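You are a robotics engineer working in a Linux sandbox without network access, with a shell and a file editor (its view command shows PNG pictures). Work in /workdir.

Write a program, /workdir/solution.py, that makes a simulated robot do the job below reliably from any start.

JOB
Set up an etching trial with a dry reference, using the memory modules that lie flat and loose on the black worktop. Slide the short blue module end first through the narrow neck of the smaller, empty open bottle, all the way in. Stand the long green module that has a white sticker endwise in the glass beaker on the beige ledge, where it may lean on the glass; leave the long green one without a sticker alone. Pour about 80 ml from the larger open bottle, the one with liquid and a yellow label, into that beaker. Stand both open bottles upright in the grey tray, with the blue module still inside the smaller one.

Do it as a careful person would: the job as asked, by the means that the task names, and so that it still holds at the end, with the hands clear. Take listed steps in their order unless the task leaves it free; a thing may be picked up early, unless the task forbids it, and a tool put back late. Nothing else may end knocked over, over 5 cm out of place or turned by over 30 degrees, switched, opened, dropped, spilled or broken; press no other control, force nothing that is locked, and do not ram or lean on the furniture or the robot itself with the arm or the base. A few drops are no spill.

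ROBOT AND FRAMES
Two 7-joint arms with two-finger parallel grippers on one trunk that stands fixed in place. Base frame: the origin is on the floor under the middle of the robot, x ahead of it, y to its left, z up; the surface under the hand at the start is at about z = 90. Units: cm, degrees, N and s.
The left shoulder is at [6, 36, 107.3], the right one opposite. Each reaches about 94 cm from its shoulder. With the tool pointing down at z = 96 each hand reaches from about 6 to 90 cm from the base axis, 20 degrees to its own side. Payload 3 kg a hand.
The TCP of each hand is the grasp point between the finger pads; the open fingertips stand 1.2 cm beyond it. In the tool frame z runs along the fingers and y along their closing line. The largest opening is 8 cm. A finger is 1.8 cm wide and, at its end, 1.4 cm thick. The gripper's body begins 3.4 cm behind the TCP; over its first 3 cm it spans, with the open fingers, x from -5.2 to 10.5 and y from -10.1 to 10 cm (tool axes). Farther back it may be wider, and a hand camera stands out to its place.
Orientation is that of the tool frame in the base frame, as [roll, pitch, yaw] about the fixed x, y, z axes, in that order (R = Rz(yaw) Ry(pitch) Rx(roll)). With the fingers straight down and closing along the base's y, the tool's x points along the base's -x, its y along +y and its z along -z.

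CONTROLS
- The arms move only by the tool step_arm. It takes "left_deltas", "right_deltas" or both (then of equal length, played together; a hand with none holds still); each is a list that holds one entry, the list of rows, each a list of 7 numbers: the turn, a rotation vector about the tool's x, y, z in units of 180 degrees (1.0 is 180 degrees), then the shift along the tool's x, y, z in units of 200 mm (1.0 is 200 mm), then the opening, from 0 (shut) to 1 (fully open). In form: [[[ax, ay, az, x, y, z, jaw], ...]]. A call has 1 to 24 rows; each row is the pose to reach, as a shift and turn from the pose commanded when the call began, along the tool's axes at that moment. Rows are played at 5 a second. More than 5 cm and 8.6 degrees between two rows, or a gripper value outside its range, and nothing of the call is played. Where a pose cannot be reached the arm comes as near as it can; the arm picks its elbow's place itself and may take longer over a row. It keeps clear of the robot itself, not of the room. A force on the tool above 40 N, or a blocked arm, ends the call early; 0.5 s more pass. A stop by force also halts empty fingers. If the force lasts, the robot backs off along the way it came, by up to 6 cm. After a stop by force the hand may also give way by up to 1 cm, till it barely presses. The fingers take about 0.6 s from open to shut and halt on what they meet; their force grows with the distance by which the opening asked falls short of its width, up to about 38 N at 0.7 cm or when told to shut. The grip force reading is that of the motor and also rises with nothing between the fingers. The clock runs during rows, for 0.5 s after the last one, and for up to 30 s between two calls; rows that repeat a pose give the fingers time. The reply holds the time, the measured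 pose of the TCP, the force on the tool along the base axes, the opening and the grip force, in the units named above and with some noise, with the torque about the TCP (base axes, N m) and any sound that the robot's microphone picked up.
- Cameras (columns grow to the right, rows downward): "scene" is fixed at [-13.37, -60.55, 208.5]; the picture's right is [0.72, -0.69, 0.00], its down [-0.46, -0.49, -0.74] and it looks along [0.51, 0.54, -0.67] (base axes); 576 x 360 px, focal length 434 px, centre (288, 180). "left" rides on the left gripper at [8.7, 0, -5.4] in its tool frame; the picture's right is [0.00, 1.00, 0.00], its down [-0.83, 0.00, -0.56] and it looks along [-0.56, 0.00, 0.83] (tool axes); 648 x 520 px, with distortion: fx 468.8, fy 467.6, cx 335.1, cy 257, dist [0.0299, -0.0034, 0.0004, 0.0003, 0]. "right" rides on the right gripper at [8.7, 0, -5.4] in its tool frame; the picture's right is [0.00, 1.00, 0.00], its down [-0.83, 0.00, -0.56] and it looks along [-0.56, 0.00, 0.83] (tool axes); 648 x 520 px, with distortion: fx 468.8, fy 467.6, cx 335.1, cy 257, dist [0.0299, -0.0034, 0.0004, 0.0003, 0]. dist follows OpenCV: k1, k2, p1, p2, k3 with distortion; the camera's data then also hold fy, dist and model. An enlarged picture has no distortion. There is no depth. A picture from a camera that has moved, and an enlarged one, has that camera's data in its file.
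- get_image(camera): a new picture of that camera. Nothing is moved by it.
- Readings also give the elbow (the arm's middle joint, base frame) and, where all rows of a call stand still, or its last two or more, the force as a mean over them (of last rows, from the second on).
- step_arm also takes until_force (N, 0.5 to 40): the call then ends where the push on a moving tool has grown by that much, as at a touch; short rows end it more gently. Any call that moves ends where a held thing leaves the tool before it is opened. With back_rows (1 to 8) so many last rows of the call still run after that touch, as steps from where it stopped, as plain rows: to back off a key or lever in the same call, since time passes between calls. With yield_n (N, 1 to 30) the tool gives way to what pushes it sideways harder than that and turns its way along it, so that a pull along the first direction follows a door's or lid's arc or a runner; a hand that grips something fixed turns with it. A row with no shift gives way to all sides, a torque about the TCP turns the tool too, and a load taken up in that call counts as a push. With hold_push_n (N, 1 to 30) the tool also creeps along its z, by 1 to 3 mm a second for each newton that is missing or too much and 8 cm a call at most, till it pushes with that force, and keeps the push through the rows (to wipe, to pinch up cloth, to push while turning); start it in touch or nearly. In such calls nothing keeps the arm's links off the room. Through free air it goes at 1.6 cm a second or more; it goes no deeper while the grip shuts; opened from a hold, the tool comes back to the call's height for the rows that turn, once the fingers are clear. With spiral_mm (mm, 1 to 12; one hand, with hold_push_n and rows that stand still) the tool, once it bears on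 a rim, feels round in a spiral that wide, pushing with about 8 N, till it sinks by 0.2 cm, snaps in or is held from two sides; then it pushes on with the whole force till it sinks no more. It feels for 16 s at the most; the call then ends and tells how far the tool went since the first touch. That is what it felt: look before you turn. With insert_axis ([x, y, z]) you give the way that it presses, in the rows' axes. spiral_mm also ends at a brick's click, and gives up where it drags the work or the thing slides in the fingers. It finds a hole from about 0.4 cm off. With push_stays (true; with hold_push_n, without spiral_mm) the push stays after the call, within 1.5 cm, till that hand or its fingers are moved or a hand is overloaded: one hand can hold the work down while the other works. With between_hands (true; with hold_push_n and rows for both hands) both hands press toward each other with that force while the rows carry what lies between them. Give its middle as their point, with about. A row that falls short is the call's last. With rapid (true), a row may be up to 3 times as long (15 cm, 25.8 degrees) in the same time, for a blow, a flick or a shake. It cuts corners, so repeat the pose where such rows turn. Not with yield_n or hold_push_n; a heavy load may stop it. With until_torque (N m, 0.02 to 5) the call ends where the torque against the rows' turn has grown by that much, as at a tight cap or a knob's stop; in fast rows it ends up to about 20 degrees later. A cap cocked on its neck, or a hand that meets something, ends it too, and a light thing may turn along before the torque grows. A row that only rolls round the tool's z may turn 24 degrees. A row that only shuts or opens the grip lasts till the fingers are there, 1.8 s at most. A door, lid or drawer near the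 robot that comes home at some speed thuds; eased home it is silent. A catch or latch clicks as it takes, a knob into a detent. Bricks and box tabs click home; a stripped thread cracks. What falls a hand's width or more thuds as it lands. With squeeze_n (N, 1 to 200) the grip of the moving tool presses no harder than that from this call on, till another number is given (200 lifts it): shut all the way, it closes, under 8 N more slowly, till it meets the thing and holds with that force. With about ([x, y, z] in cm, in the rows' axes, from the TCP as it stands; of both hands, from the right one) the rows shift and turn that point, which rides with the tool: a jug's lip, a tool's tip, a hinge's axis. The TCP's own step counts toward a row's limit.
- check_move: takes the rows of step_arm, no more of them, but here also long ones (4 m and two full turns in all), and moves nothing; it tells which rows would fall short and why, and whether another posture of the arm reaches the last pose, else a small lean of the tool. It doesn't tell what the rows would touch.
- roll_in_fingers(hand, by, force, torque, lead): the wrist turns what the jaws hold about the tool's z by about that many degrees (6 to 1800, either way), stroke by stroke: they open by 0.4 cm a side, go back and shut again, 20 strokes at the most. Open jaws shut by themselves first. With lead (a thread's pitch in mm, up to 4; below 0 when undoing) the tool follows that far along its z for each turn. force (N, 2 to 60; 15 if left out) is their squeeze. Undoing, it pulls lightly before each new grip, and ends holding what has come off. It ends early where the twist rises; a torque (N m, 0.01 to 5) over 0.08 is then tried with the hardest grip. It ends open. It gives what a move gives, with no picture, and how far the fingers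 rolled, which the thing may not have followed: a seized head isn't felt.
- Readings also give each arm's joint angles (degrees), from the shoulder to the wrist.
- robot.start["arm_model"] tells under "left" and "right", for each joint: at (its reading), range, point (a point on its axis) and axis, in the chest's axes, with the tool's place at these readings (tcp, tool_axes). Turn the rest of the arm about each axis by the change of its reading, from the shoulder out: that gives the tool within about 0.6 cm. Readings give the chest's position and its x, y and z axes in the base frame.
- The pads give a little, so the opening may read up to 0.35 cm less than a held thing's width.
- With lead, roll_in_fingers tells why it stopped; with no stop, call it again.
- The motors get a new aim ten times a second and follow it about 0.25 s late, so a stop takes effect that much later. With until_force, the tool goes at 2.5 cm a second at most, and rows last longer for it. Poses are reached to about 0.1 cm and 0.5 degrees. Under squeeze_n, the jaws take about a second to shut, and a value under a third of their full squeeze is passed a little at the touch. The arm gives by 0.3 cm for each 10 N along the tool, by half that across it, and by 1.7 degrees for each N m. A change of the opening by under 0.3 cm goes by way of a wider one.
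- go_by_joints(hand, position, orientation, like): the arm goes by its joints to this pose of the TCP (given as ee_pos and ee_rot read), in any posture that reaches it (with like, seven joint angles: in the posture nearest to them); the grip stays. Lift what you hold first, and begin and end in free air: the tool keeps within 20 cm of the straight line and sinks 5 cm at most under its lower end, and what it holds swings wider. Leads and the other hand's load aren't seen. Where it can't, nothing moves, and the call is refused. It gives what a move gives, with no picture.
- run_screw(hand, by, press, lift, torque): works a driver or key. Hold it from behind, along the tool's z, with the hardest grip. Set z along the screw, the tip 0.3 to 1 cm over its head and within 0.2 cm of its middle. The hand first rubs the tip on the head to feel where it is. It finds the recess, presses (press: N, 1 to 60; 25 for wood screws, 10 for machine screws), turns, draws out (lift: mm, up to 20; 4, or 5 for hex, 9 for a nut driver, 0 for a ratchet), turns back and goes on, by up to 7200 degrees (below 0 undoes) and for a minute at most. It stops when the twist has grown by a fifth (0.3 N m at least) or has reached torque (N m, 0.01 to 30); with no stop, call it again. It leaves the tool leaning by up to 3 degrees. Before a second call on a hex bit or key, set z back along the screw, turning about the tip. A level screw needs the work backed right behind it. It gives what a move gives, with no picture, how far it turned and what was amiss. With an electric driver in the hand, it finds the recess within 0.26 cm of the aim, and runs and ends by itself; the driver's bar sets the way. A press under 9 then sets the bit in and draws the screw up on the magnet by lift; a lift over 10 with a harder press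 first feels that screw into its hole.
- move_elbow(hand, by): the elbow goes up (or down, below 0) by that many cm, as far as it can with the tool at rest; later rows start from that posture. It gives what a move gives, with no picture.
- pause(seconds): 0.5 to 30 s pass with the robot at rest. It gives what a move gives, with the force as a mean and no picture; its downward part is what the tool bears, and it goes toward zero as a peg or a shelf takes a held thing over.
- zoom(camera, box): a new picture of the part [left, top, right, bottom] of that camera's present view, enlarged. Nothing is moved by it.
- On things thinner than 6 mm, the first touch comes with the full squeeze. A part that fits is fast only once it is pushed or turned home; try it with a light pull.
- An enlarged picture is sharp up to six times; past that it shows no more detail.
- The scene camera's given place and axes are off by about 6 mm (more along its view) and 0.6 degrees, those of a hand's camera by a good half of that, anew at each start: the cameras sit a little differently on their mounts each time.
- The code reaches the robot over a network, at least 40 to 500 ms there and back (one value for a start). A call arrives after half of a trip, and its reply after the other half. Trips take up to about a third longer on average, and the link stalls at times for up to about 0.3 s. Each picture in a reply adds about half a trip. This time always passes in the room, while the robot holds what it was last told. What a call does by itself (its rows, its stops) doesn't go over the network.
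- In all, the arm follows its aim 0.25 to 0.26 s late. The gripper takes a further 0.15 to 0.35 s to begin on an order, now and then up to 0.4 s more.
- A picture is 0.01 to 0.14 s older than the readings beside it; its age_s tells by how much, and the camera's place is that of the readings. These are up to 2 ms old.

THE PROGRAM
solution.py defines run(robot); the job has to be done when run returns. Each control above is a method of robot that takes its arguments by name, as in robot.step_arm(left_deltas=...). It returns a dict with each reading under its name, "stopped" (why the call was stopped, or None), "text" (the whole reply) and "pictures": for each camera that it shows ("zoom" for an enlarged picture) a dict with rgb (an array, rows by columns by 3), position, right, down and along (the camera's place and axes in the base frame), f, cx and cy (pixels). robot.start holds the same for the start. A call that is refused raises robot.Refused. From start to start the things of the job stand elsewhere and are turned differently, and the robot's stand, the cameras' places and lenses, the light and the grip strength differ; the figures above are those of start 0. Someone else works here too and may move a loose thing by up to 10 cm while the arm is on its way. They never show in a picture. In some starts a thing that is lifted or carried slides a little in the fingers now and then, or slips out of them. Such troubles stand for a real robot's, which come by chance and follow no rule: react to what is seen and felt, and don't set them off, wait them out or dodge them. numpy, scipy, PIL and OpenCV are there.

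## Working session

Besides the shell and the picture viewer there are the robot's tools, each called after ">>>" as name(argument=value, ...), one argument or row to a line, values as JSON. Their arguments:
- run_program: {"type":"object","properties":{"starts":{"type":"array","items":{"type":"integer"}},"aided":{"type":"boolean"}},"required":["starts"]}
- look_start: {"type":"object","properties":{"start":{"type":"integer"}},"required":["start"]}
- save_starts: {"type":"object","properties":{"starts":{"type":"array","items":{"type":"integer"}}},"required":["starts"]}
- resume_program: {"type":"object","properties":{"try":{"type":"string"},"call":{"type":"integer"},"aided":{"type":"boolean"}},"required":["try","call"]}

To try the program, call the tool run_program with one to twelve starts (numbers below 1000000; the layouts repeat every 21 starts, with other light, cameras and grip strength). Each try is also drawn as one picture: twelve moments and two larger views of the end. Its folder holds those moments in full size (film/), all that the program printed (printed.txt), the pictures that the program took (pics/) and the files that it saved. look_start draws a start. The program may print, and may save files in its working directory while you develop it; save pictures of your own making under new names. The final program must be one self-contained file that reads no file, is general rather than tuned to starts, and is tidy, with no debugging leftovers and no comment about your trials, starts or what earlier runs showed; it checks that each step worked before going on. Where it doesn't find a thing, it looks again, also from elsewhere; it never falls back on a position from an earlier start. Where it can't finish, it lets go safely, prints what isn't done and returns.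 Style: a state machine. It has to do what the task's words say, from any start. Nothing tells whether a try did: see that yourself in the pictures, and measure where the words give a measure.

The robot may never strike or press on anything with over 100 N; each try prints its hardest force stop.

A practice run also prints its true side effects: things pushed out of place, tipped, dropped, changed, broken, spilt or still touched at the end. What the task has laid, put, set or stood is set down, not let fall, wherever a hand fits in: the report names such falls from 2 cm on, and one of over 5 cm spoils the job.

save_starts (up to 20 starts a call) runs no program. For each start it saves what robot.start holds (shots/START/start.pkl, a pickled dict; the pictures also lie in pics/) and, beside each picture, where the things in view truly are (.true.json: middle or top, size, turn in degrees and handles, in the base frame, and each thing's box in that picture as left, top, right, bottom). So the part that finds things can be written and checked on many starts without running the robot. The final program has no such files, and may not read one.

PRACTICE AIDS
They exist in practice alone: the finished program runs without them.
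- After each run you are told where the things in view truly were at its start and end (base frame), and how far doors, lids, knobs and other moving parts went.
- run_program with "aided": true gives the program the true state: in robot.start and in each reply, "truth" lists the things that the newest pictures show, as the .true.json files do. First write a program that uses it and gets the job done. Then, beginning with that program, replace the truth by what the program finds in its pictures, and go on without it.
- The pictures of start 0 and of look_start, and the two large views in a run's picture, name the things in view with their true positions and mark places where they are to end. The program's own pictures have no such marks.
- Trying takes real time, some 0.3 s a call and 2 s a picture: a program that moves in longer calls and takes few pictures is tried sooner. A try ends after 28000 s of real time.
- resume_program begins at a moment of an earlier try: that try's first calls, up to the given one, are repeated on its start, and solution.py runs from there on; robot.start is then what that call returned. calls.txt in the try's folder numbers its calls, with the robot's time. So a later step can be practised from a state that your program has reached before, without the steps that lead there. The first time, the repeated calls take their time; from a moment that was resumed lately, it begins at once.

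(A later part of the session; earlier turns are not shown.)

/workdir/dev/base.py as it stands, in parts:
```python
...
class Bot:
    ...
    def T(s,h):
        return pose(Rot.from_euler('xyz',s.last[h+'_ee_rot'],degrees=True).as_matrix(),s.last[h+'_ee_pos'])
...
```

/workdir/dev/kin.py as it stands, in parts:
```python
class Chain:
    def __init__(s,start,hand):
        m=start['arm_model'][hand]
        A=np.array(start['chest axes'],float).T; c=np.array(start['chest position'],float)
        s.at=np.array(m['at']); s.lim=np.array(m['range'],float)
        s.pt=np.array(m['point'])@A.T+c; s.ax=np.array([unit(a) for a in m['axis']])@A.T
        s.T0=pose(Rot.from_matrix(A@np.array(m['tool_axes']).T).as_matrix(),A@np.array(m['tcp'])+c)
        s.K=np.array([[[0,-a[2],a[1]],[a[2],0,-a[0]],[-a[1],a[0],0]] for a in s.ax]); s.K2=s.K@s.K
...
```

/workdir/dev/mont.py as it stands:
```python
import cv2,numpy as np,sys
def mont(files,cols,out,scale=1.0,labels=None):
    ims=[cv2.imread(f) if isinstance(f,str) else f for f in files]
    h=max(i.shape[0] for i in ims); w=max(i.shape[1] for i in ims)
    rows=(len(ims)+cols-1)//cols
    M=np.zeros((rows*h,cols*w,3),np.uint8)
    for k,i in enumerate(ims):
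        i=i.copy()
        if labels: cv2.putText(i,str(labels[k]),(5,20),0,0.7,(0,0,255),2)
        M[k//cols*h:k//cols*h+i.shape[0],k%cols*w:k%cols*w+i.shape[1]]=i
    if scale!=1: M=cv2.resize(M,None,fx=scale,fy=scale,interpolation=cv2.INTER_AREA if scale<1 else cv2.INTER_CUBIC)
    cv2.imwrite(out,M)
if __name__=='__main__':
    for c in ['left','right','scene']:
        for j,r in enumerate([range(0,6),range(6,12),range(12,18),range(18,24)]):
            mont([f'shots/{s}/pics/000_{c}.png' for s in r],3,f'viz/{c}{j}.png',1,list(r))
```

View /workdir/viz/a.png

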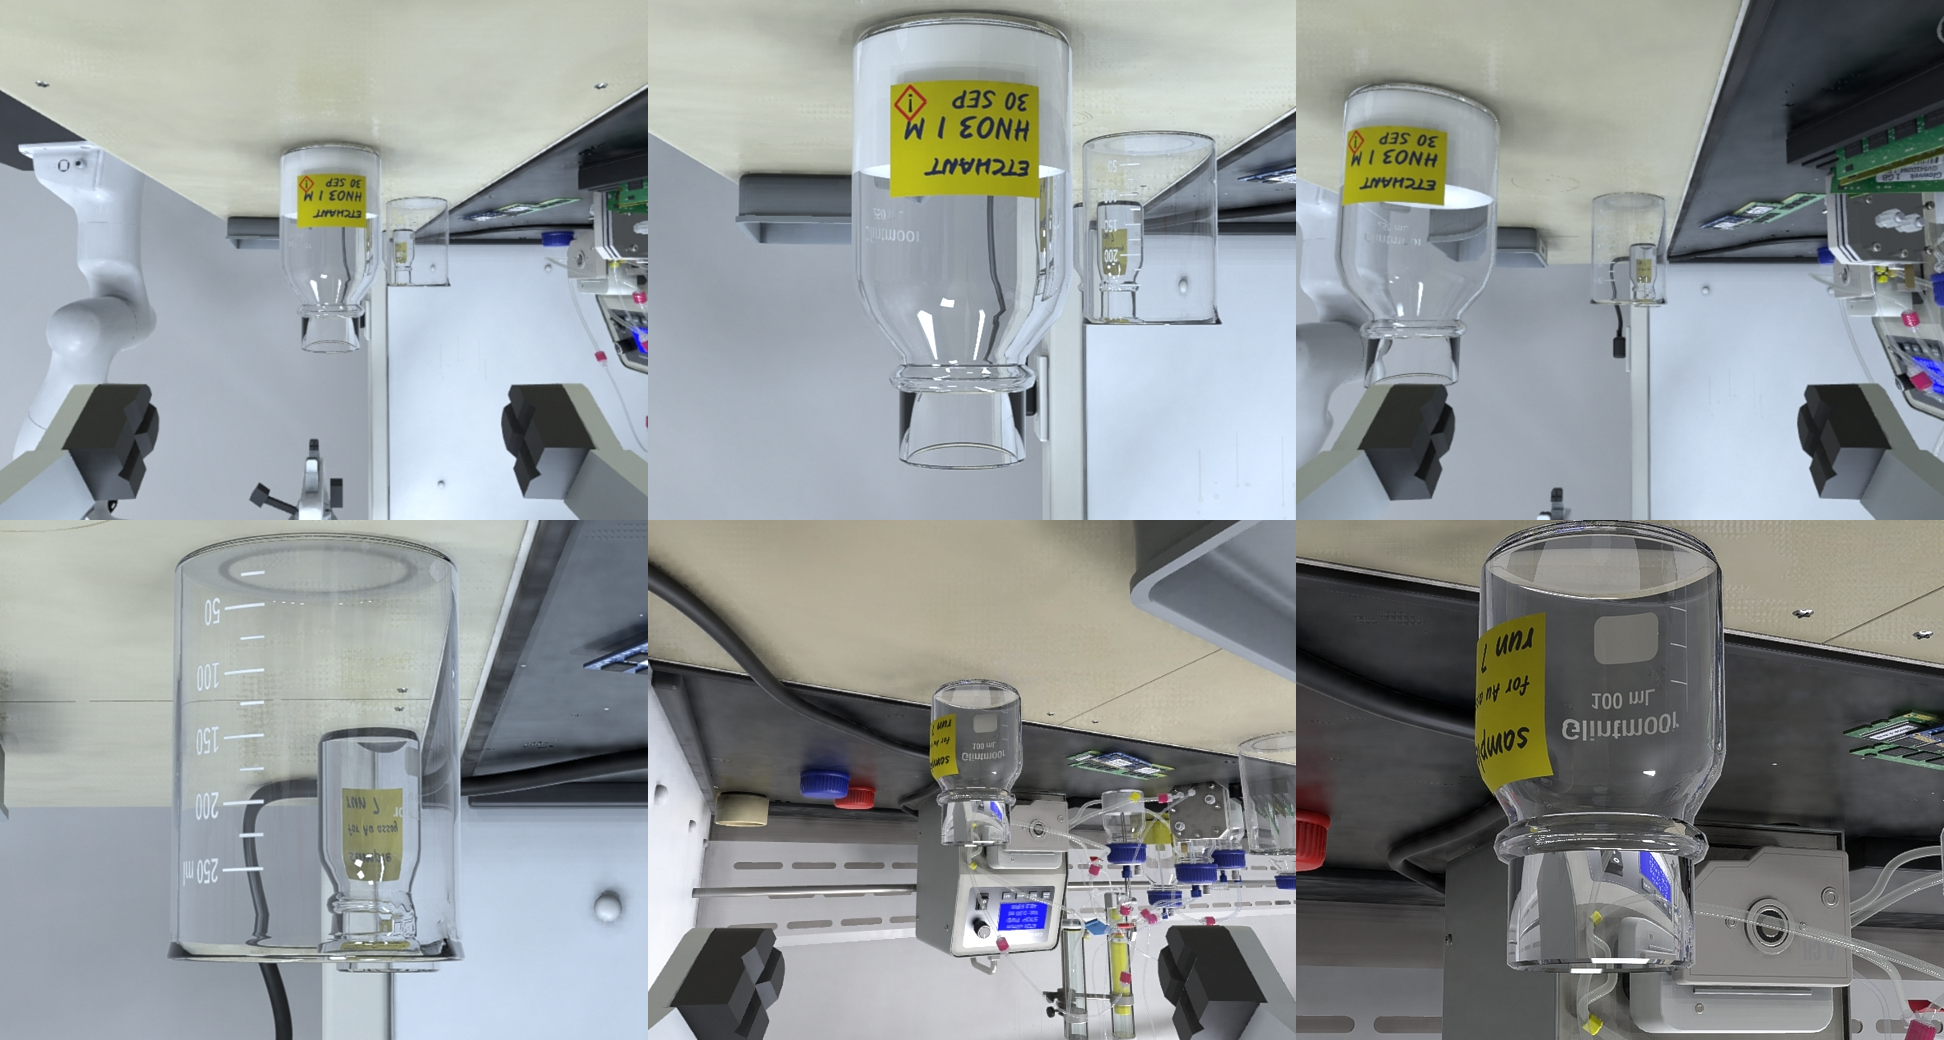

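View /workdir/viz/b.png

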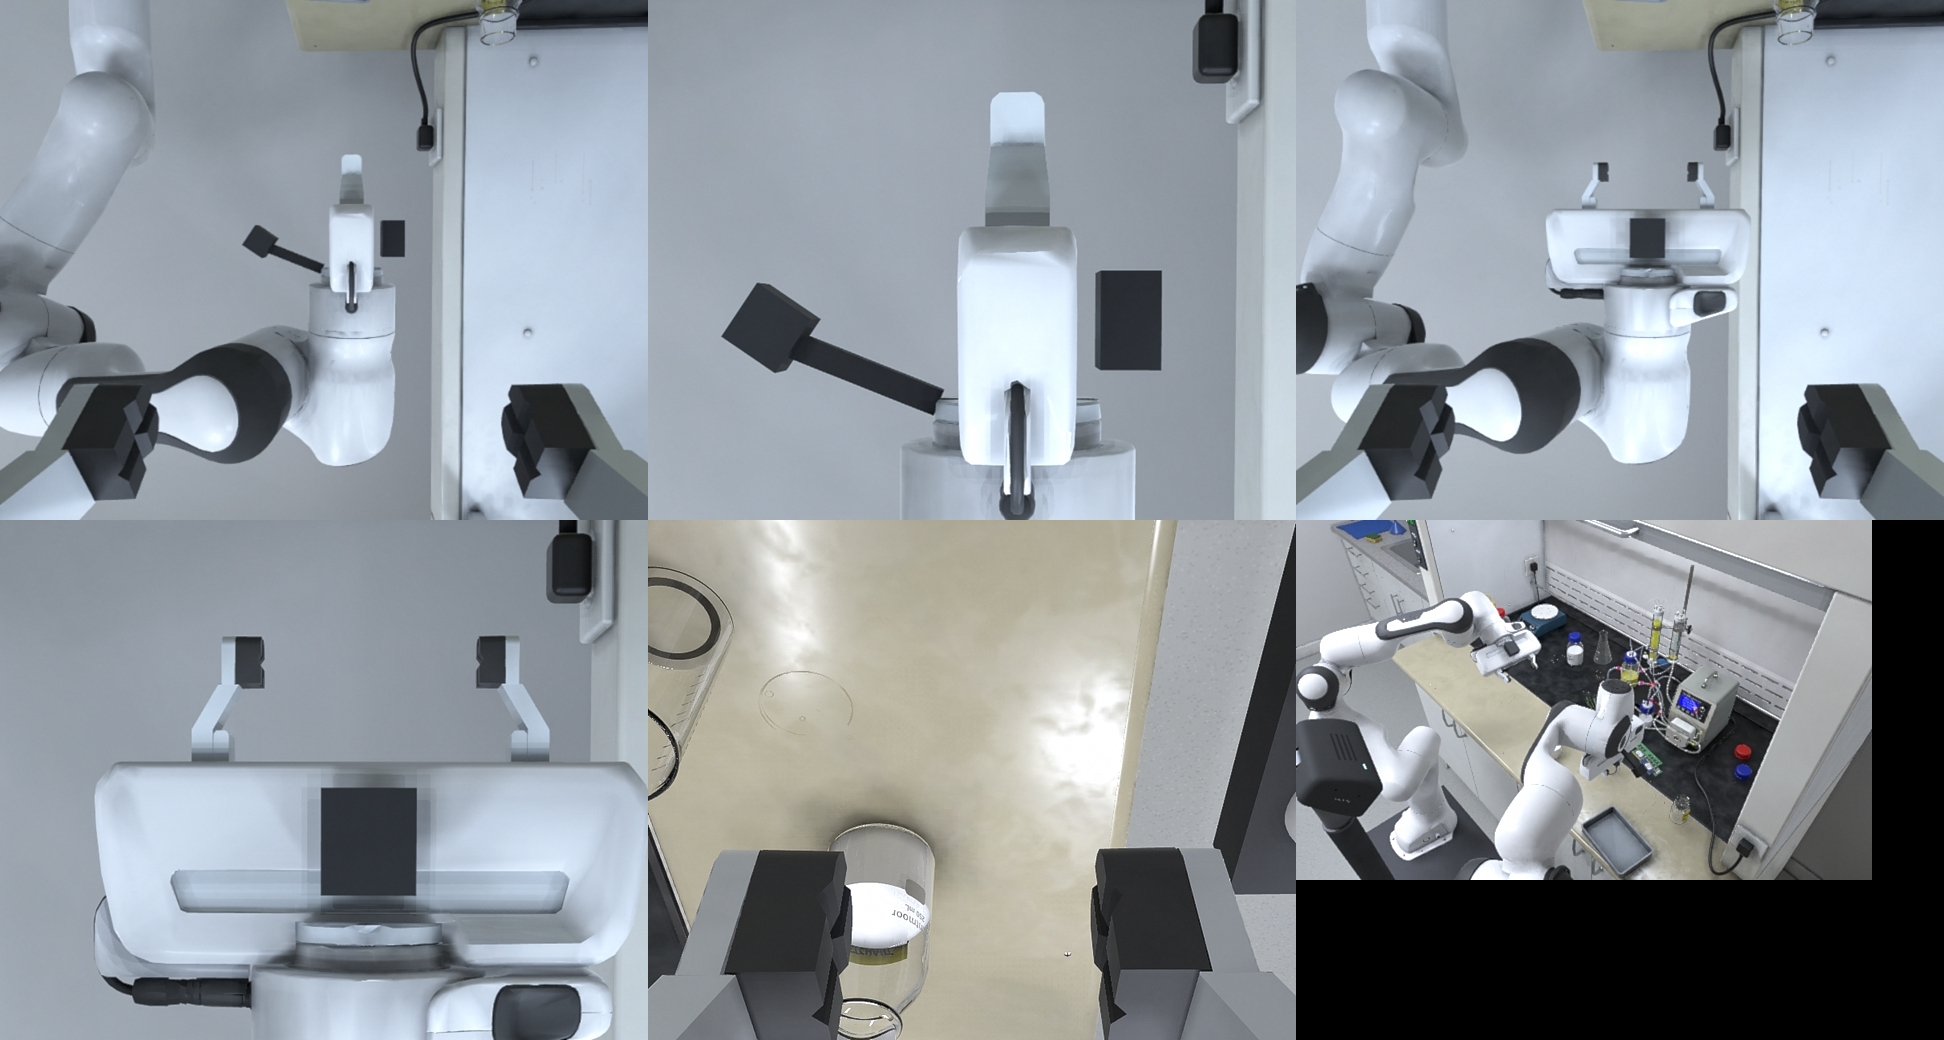

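```bash
cd /workdir; cat > dev/ortho.py <<'E'
import numpy as np, cv2, pickle
def project(p,P):
    d=np.asarray(P,float)-p['position']; z=d@p['along']; x=d@p['right']/z; y=d@p['down']/z
    if 'dist' in p:
        k1,k2,p1,p2,k3=p['dist']; r=x*x+y*y; g=1+r*(k1+r*(k2+r*k3))
        x,y=x*g+2*p1*x*y+p2*(r+2*x*x),y*g+p1*(r+2*y*y)+2*p2*x*y
    return np.stack([p['cx']+p['f']*x,p['cy']+p.get('fy',p['f'])*y],-1)
def ortho(p,o,u,v,ur,vr,s=50,grid=True):
    U,V=np.meshgrid(np.arange(ur[0],ur[1],1/s),np.arange(vr[1],vr[0],-1/s))
    uv=project(p,np.array(o)+U[...,None]*np.array(u)+V[...,None]*np.array(v)).astype(np.float32)-0.5
    im=cv2.remap(p['rgb'][...,::-1].copy(),uv[...,0],uv[...,1],cv2.INTER_CUBIC)
    if grid:
        g=im.copy(); st=1 if s>15 else 5
        for a in range(int(np.ceil(ur[0]/st))*st,int(ur[1])+1,st):
            x=int(round((a-ur[0])*s)); cv2.line(g,(x,0),(x,im.shape[0]),(0,0,255),1); cv2.putText(im,str(a),(x+2,12),0,.4,(255,0,0),1)
        for a in range(int(np.ceil(vr[0]/st))*st,int(vr[1])+1,st):
            y=int(round((vr[1]-a)*s)); cv2.line(g,(0,y),(im.shape[1],y),(0,0,255),1); cv2.putText(im,str(a),(2,y-2),0,.4,(255,0,0),1)
        im=cv2.addWeighted(im,.7,g,.3,0)
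    return im
E
python3 - <<'E'
import sys; sys.path.insert(0,'dev')
from ortho import *
from mont import mont
d='runs/005_start0/'
ims=[]
for n,c in [('eb_side_zoom',[48.7,22.3,90]),('sb_side_zoom',[60.2,-25.4,90]),('bk_side_zoom',[58.4,2.9,90])]:
    p=pickle.load(open(d+n+'.pkl','rb')); a=np.array(c)-p['position']; a[2]=0; print(p['position'],np.linalg.norm(a)); a/=np.linalg.norm(a)
    ims.append(ortho(p,c,[a[1],-a[0],0],[0,0,1],(-4.5,4.5),(-1,15),64))
mont(ims,3,'viz/a.png')
ims=[]
p=pickle.load(open(d+'hand_a_zoom.pkl','rb')); T=p['T']['right']; ims.append(ortho(p,T[:3,3],T[:3,0],-T[:3,2],(-7,12),(-2,14),40))
p=pickle.load(open(d+'hand_b_zoom.pkl','rb')); T=p['T']['right']; ims.append(ortho(p,T[:3,3],T[:3,1],-T[:3,2],(-12,12),(-2,14),40))
p=pickle.load(open(d+'hand_a.pkl','rb')); T=p['T']['right']; ims.append(ortho(p,T[:3,3],T[:3,0],-T[:3,2],(-12,40),(-2,40),15))
p=pickle.load(open(d+'hand_b.pkl','rb')); T=p['T']['right']; ims.append(ortho(p,T[:3,3],T[:3,1],-T[:3,2],(-40,20),(-2,40),15))
mont(ims,2,'viz/b.png')
E
```

```text
[48.75 54.97 98.98] 32.670038261379496
[ 34.79 -37.96 101.2 ] 28.344694388897548
[ 59.98  44.97 100.13] 42.099659143513264
```

View /workdir/viz/a.png

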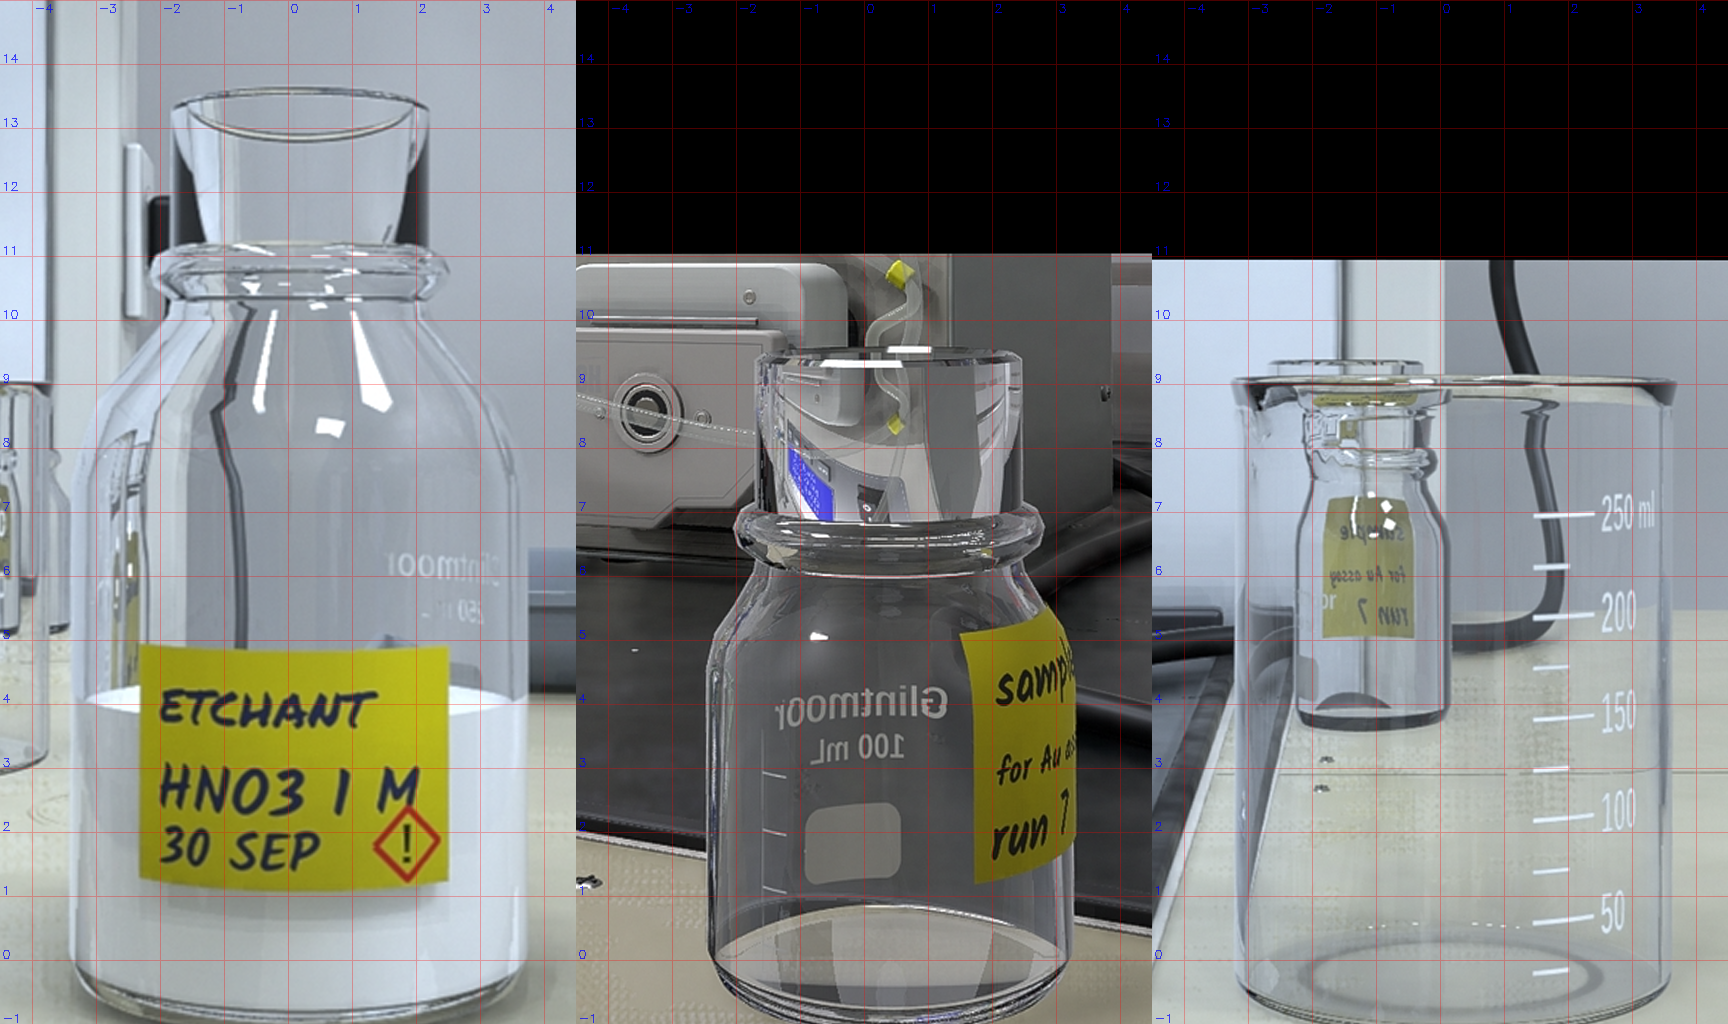

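View /workdir/viz/b.png

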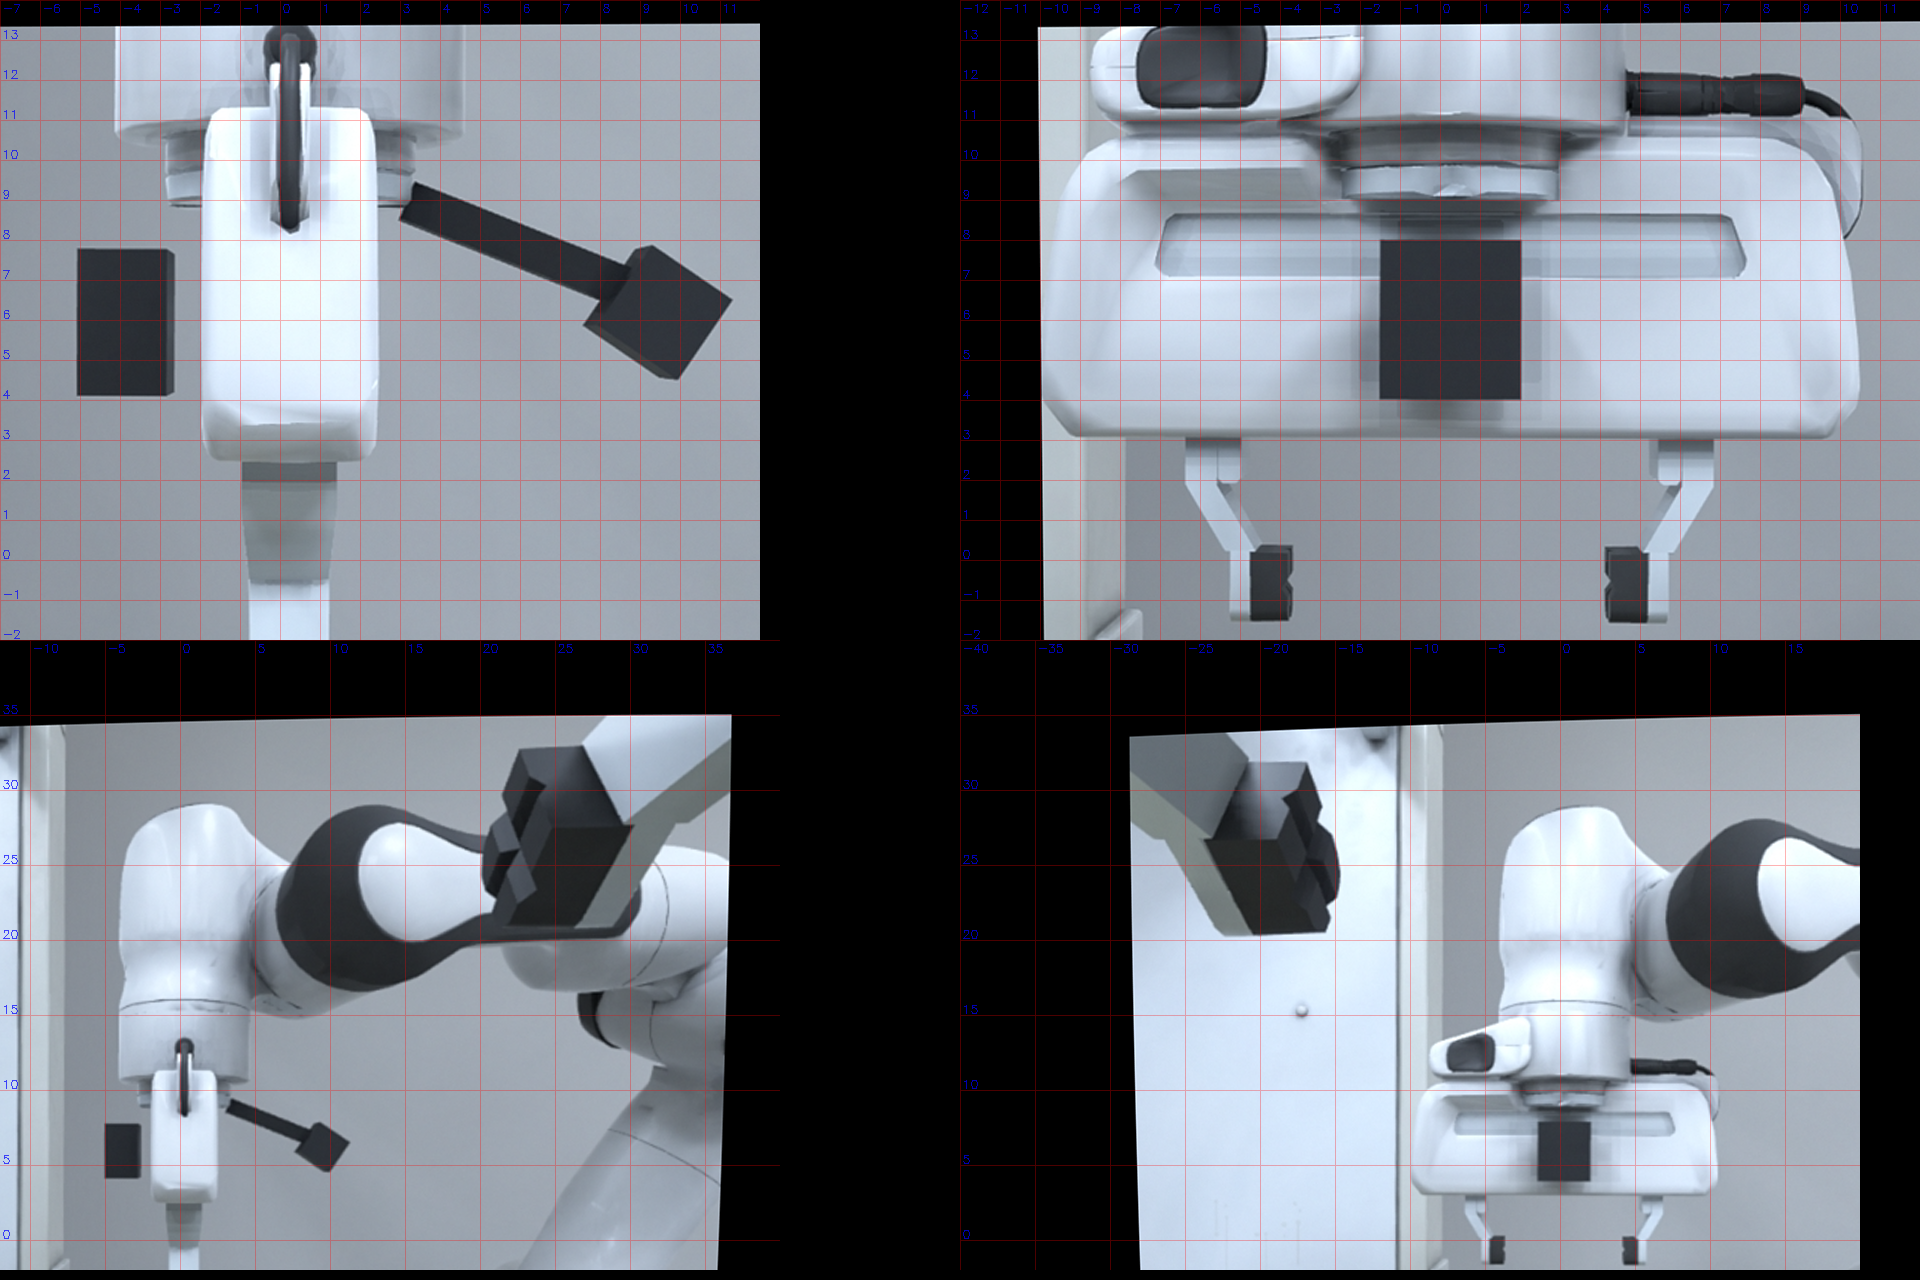

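```bash
cd /workdir; python3 - <<'E'
import pickle,glob,json
seen={}
for f in glob.glob('runs/00[45]*/*.pkl'):
    t=pickle.load(open(f,'rb'))['truth']
    if isinstance(t,dict): t=t.get('things',t)
    for x in t or []:
        k=(x['name'],str(x.get('centre',x.get('top')))); seen[k]={a:b for a,b in x.items() if a not in('name','box')}
for k,v in sorted(seen.items()): print(k[0],v)
E
python3 - <<'E'
import sys; sys.path.insert(0,'/workdir/dev')
from ortho import *
from mont import mont
d='/workdir/runs/005_start0/'
ims=[]
p=pickle.load(open(d+'bk_side.pkl','rb')); ims.append(ortho(p,[0,-5,0],[1,0,0],[0,0,1],(55,100),(88,125),14))
p=pickle.load(open(d+'sb_side.pkl','rb')); ims.append(ortho(p,[80,0,0],[0,-1,0],[0,0,1],(-15,45),(88,125),14))
p=pickle.load(open('/workdir/runs/004_start0/mod_wide.pkl','rb')); ims.append(ortho(p,[0,0,100],[0,-1,0],[1,0,0],(-15,30),(55,92),14))
p=pickle.load(open('/workdir/shots/0/start.pkl','rb'))['pictures']['right']; ims.append(ortho(p,[0,0,90],[0,-1,0],[1,0,0],(-5,65),(40,100),10))
mont(ims,2,'/workdir/viz/a.png')
E
```

```text
beaker {'top': [58.4, 2.9, 90.4], 'size': [4.7, 4.7], 'yaw': -142.0}
blue ported cap {'centre': [81.3, 25.0, 96.6], 'size': [5.2, 5.2, 11.8], 'yaw': -90.0, 'tilt': 0, 'foot_top_z': [90.7, 102.5]}
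bluish PTFE tubing {'centre': [81.9, 26.5, 105.7], 'corners': [[84.1, 25.5, 108.0], [81.3, 27.0, 105.7], [80.5, 26.1, 102.4], [84.1, 25.5, 108.0]], 'top_z': 108.0}
bluish PTFE tubing {'centre': [85.6, 21.7, 104.7], 'corners': [[90.2, 18.9, 106.7], [81.2, 24.1, 102.4], [81.2, 24.1, 102.4], [90.2, 18.9, 106.7]], 'top_z': 106.7}
cell bottle {'centre': [84.4, 9.2, 94.7], 'size': [5.6, 5.6, 9.4], 'yaw': -90.0, 'tilt': 0, 'foot_top_z': [90.0, 99.3]}
column stand {'centre': [98.9, 21.9, 118.0], 'size': [33.7, 22.0, 56.0], 'yaw': -90.0, 'tilt': 0, 'foot_top_z': [90.0, 146.0]}
etchant bottle {'centre': [48.7, 22.3, 96.8], 'size': [7.2, 7.2, 13.7], 'yaw': 178.0, 'tilt': 0, 'foot_top_z': [90.0, 103.7]}
flow cell {'centre': [76.8, 12.2, 94.3], 'size': [7.0, 9.6, 8.6], 'yaw': -112.0, 'tilt': 0, 'foot_top_z': [90.0, 98.6]}
lab beaker {'centre': [58.5, 3.0, 94.7], 'size': [7.5, 7.1, 9.5], 'yaw': -142.0, 'tilt': 0, 'foot_top_z': [90.0, 99.5]}
laptop memory module {'centre': [68.6, -5.7, 90.5], 'size': [6.8, 3.0, 0.3], 'yaw': 72.0, 'tilt': 2, 'foot_top_z': [90.2, 90.7]}
laptop tray {'centre': [39.4, -18.2, 91.6], 'size': [19.0, 12.4, 3.2], 'yaw': 82.0, 'tilt': 0, 'foot_top_z': [90.0, 93.2]}
luer collar {'centre': [81.8, 6.0, 105.6], 'size': [1.2, 1.2, 1.2], 'yaw': -84.0, 'tilt': 33, 'foot_top_z': [104.7, 106.5]}
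luer collar {'centre': [82.1, 5.5, 113.6], 'size': [1.2, 1.2, 1.2], 'yaw': -91.0, 'tilt': 164, 'foot_top_z': [112.8, 114.4]}
luer socket {'centre': [81.3, 5.8, 104.8], 'size': [0.8, 0.8, 0.7], 'yaw': -84.0, 'tilt': 33, 'foot_top_z': [104.2, 105.3]}
luer socket {'centre': [82.1, 5.3, 114.5], 'size': [0.8, 0.8, 0.6], 'yaw': -91.0, 'tilt': 164, 'foot_top_z': [114.1, 115.0]}
luer socket {'centre': [83.5, 2.4, 101.6], 'size': [0.8, 0.8, 0.6], 'yaw': -94.0, 'tilt': 158, 'foot_top_z': [101.1, 102.1]}
luer socket {'centre': [85.7, -9.1, 110.2], 'size': [0.8, 0.8, 0.9], 'yaw': -86.0, 'tilt': 150, 'foot_top_z': [109.5, 110.8]}
memory module {'centre': [70.1, -4.0, 90.2], 'size': [13.3, 3.2, 0.3], 'yaw': -99.0, 'tilt': 2, 'foot_top_z': [90.0, 90.5]}
memory module {'centre': [72.9, 27.2, 91.9], 'size': [13.3, 3.0, 0.3], 'yaw': -116.0, 'tilt': 90, 'foot_top_z': [90.4, 93.4]}
memory module {'centre': [73.3, -1.3, 90.1], 'size': [13.3, 3.0, 0.2], 'yaw': -99.0, 'tilt': 0, 'foot_top_z': [90.0, 90.2]}
memory module {'centre': [73.5, 26.0, 91.9], 'size': [13.3, 3.0, 0.3], 'yaw': -116.0, 'tilt': 90, 'foot_top_z': [90.4, 93.4]}
memory module {'centre': [73.8, 24.1, 93.3], 'size': [13.3, 3.0, 0.3], 'yaw': -116.0, 'tilt': 90, 'foot_top_z': [90.4, 96.3]}
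memory module {'centre': [74.9, 23.7, 92.0], 'size': [13.3, 3.2, 0.3], 'yaw': -116.0, 'tilt': 90, 'foot_top_z': [90.4, 93.6]}
memory module {'centre': [76.9, 25.3, 91.9], 'size': [13.3, 3.0, 0.3], 'yaw': -116.0, 'tilt': 90, 'foot_top_z': [90.4, 93.4]}
pump cord {'centre': [77.8, -27.2, 91.8], 'corners': [[110.1, -13.4, 91.0], [107.9, -9.5, 93.1], [52.3, -44.5, 92.0], [54.4, -47.6, 99.7]], 'top_z': 104.0}
pump plug {'centre': [55.7, -47.7, 107.0], 'size': [3.6, 4.0, 4.5], 'yaw': -90.0, 'tilt': 90, 'foot_top_z': [105.0, 109.0]}
pump speed dial {'centre': [89.1, -10.5, 108.0], 'handles': [[89.0, -10.5, 108.0]], 'moves': 'turns', 'axis': [0.95, 0.07, -0.32], 'pivot': [89.8, -10.4, 107.7], 'now': 129.6, 'shut_open': [0.0, 270.0]}
reverse key {'centre': [87.9, -3.7, 103.9], 'moves': 'slides', 'axis': [0.95, 0.07, -0.32], 'now': -0.0, 'shut_open': [0.0, 0.2]}
sample bottle {'top': [60.2, -25.4, 90.4], 'size': [3.8, 3.8], 'yaw': -2.0}
sample bottle {'centre': [60.2, -25.4, 94.7], 'size': [5.6, 5.6, 9.4], 'yaw': -2.0, 'tilt': 0, 'foot_top_z': [90.0, 99.3]}
sample bottle cap {'centre': [90.0, -30.0, 91.2], 'size': [5.2, 5.2, 2.5], 'yaw': -90.0, 'tilt': 0, 'foot_top_z': [90.0, 92.5]}
slotted board rack {'centre': [74.4, 25.3, 91.5], 'size': [16.9, 6.1, 3.1], 'yaw': -116.0, 'tilt': 0, 'foot_top_z': [90.0, 93.1]}
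strip bottle {'centre': [81.6, 19.2, 96.0], 'size': [5.7, 5.7, 12.0], 'yaw': -90.0, 'tilt': 0, 'foot_top_z': [90.0, 101.9]}
thick silicone tubing {'centre': [80.4, -6.8, 96.9], 'corners': [[85.1, -14.4, 96.1], [82.9, 2.7, 100.0], [79.6, 1.8, 98.4], [81.5, -15.2, 95.6]], 'top_z': 100.0}
thick silicone tubing {'centre': [82.7, 7.4, 108.7], 'corners': [[83.7, 8.7, 104.5], [83.7, 8.7, 104.5], [82.0, 5.7, 112.8], [82.0, 5.7, 112.8]], 'top_z': 112.8}
thick silicone tubing {'centre': [84.6, -13.0, 102.3], 'corners': [[85.4, -10.2, 108.3], [85.4, -10.2, 108.3], [84.1, -14.5, 98.4], [84.2, -14.6, 99.1]], 'top_z': 108.3}
thin PTFE tubing {'centre': [84.5, -1.9, 115.4], 'corners': [[85.7, -8.9, 110.6], [82.2, 5.2, 114.9], [82.2, 5.2, 114.9], [85.7, -8.9, 110.6]], 'top_z': 118.0}
white tube clamp {'centre': [84.8, -6.9, 98.8], 'handles': [[84.6, -3.7, 99.8]], 'moves': 'turns', 'axis': [1.0, 0.07, 0.0], 'pivot': [85.1, -10.9, 96.7], 'now': -0.0, 'shut_open': [0.0, 60.0]}
white vent plug {'centre': [80.0, 25.0, 101.4], 'size': [0.9, 0.9, 1.3], 'yaw': -90.0, 'tilt': 0, 'foot_top_z': [100.8, 102.1]}
white vent plug {'centre': [80.8, 19.8, 103.4], 'size': [0.9, 0.9, 1.3], 'yaw': -90.0, 'tilt': 0, 'foot_top_z': [102.7, 104.0]}
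zero key {'centre': [88.1, -5.6, 103.9], 'moves': 'slides', 'axis': [0.95, 0.07, -0.32], 'now': -0.0, 'shut_open': [0.0, 0.2]}
```

View /workdir/viz/a.png

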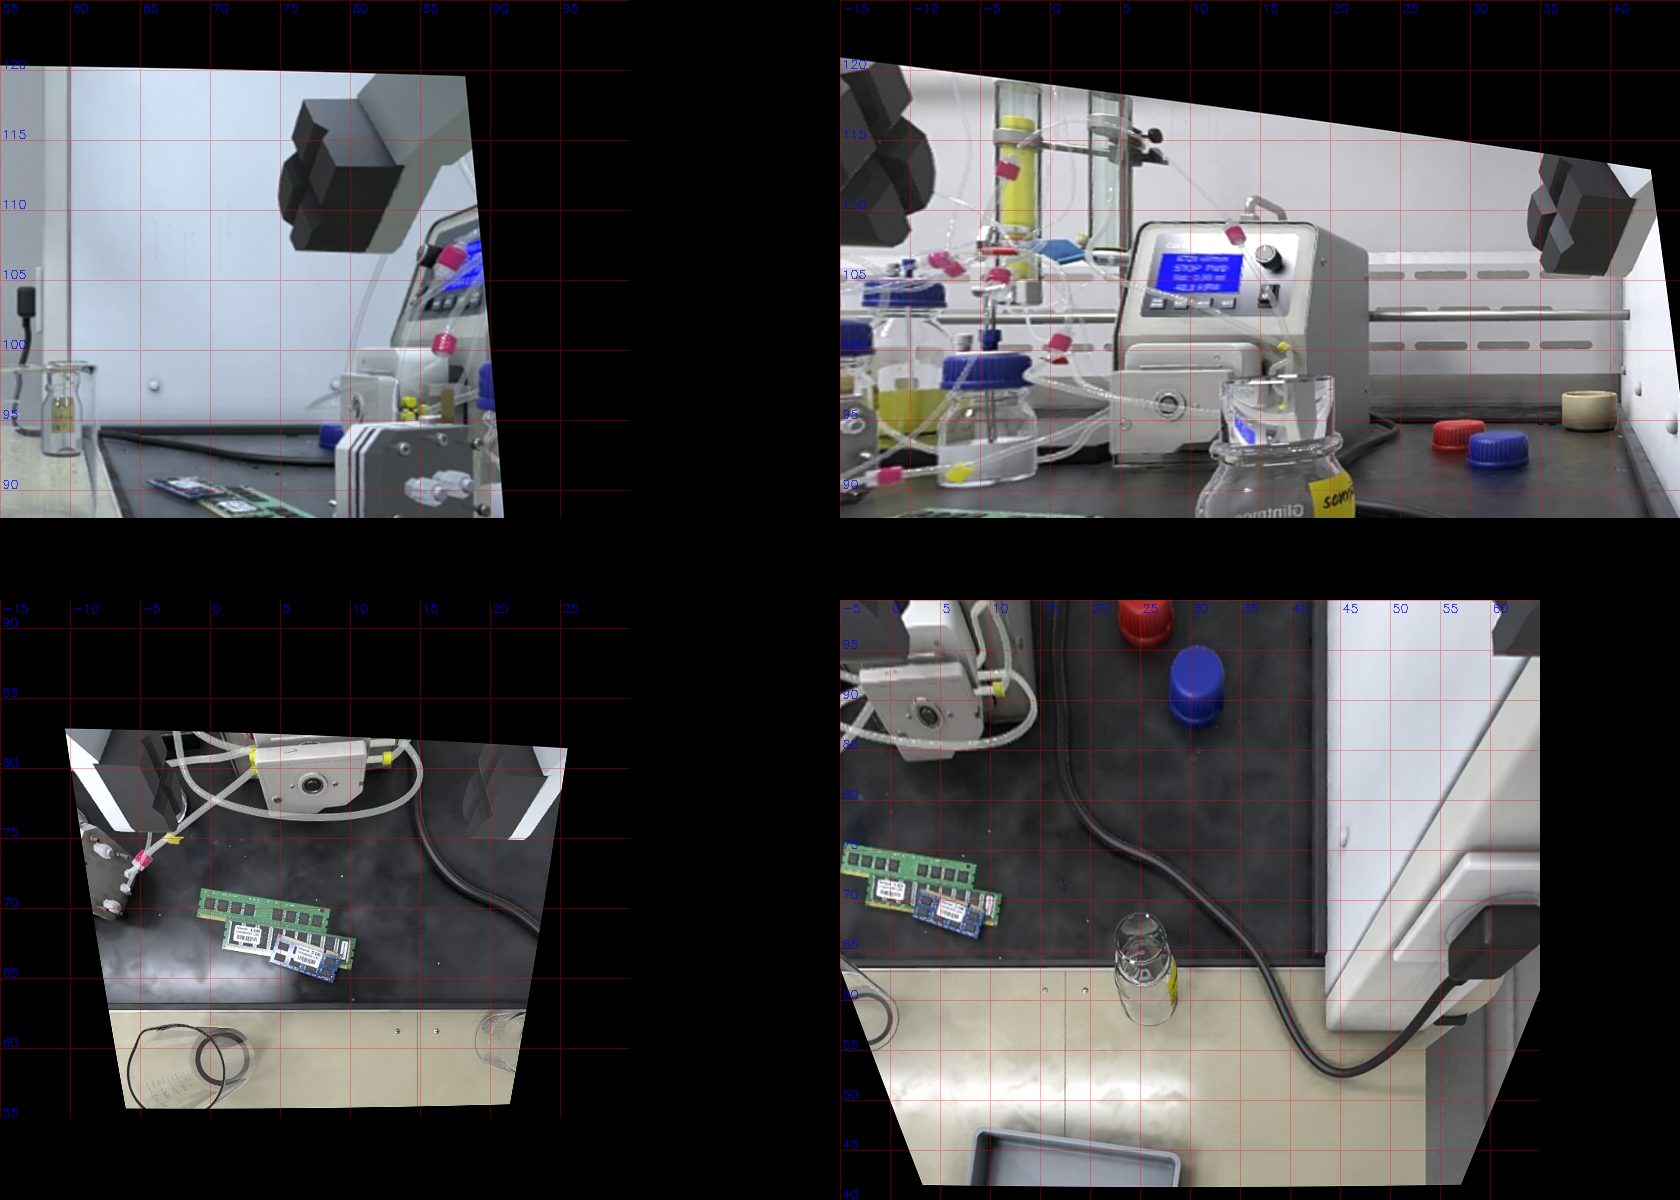

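View /workdir/viz/scene1.png

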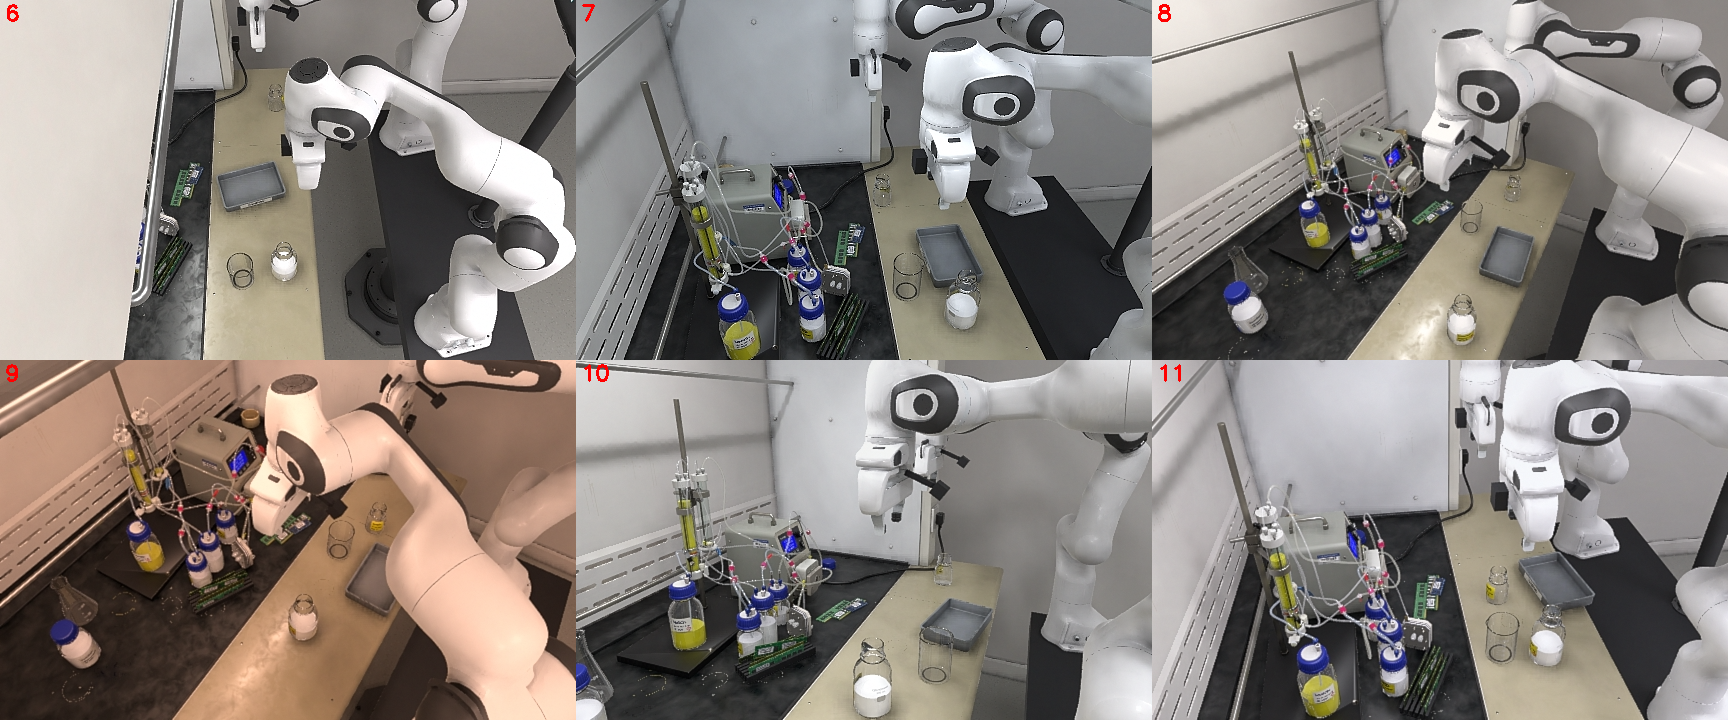

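```bash
cd /workdir; python3 - <<'E'
import sys; sys.path.insert(0,'/workdir/dev')
from ortho import *
from mont import mont
def ray(p,u,v): return p['along']+(u-p['cx'])/p['f']*p['right']+(v-p['cy'])/p['f']*p['down']
off={0:(0,0),1:(-10,-5),6:(10,-5),9:(-10,-5),3:(-10,0),5:(-5,5),4:(-10,-15)}
def line(s,u,v):
    p=pickle.load(open(f'shots/{s}/start.pkl','rb'))['pictures']['scene']; r=ray(p,u,v); o=p['position']-[*off[s],0]
    return o,r
for name,obs in [('handle',[(6,165,100),(0,300,6),(1,50,70),(9,60,22)]),('sash low',[(0,450,68),(3,440,83),(4,500,95)])]:
    for s,u,v in obs:
        o,r=line(s,u,v); print(name,s,[(z,round((o+r*(z-o[2])/r[2])[0],1)) for z in (150,155,160,165,170,175)])
ims=[]
for s in (1,6):
    p=pickle.load(open(f'shots/{s}/start.pkl','rb'))['pictures']['scene']
    ims.append(ortho(p,[*off[s],90],[0,-1,0],[1,0,0],(-70,60),(20,100),7))
mont(ims,2,'viz/a.png')
E
```

```text
handle 6 [(150, np.float64(64.8)), (155, np.float64(63.3)), (160, np.float64(61.8)), (165, np.float64(60.4)), (170, np.float64(58.9)), (175, np.float64(57.4))]
handle 0 [(150, np.float64(98.5)), (155, np.float64(89.0)), (160, np.float64(79.4)), (165, np.float64(69.8)), (170, np.float64(60.3)), (175, np.float64(50.7))]
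handle 1 [(150, np.float64(77.6)), (155, np.float64(73.1)), (160, np.float64(68.6)), (165, np.float64(64.1)), (170, np.float64(59.6)), (175, np.float64(55.2))]
handle 9 [(150, np.float64(93.1)), (155, np.float64(84.8)), (160, np.float64(76.4)), (165, np.float64(68.1)), (170, np.float64(59.8)), (175, np.float64(51.5))]
sash low 0 [(150, np.float64(96.3)), (155, np.float64(86.9)), (160, np.float64(77.5)), (165, np.float64(68.2)), (170, np.float64(58.8)), (175, np.float64(49.4))]
sash low 3 [(150, np.float64(86.7)), (155, np.float64(80.0)), (160, np.float64(73.3)), (165, np.float64(66.6)), (170, np.float64(59.9)), (175, np.float64(53.2))]
sash low 4 [(150, np.float64(87.3)), (155, np.float64(80.7)), (160, np.float64(74.2)), (165, np.float64(67.6)), (170, np.float64(61.0)), (175, np.float64(54.5))]
```

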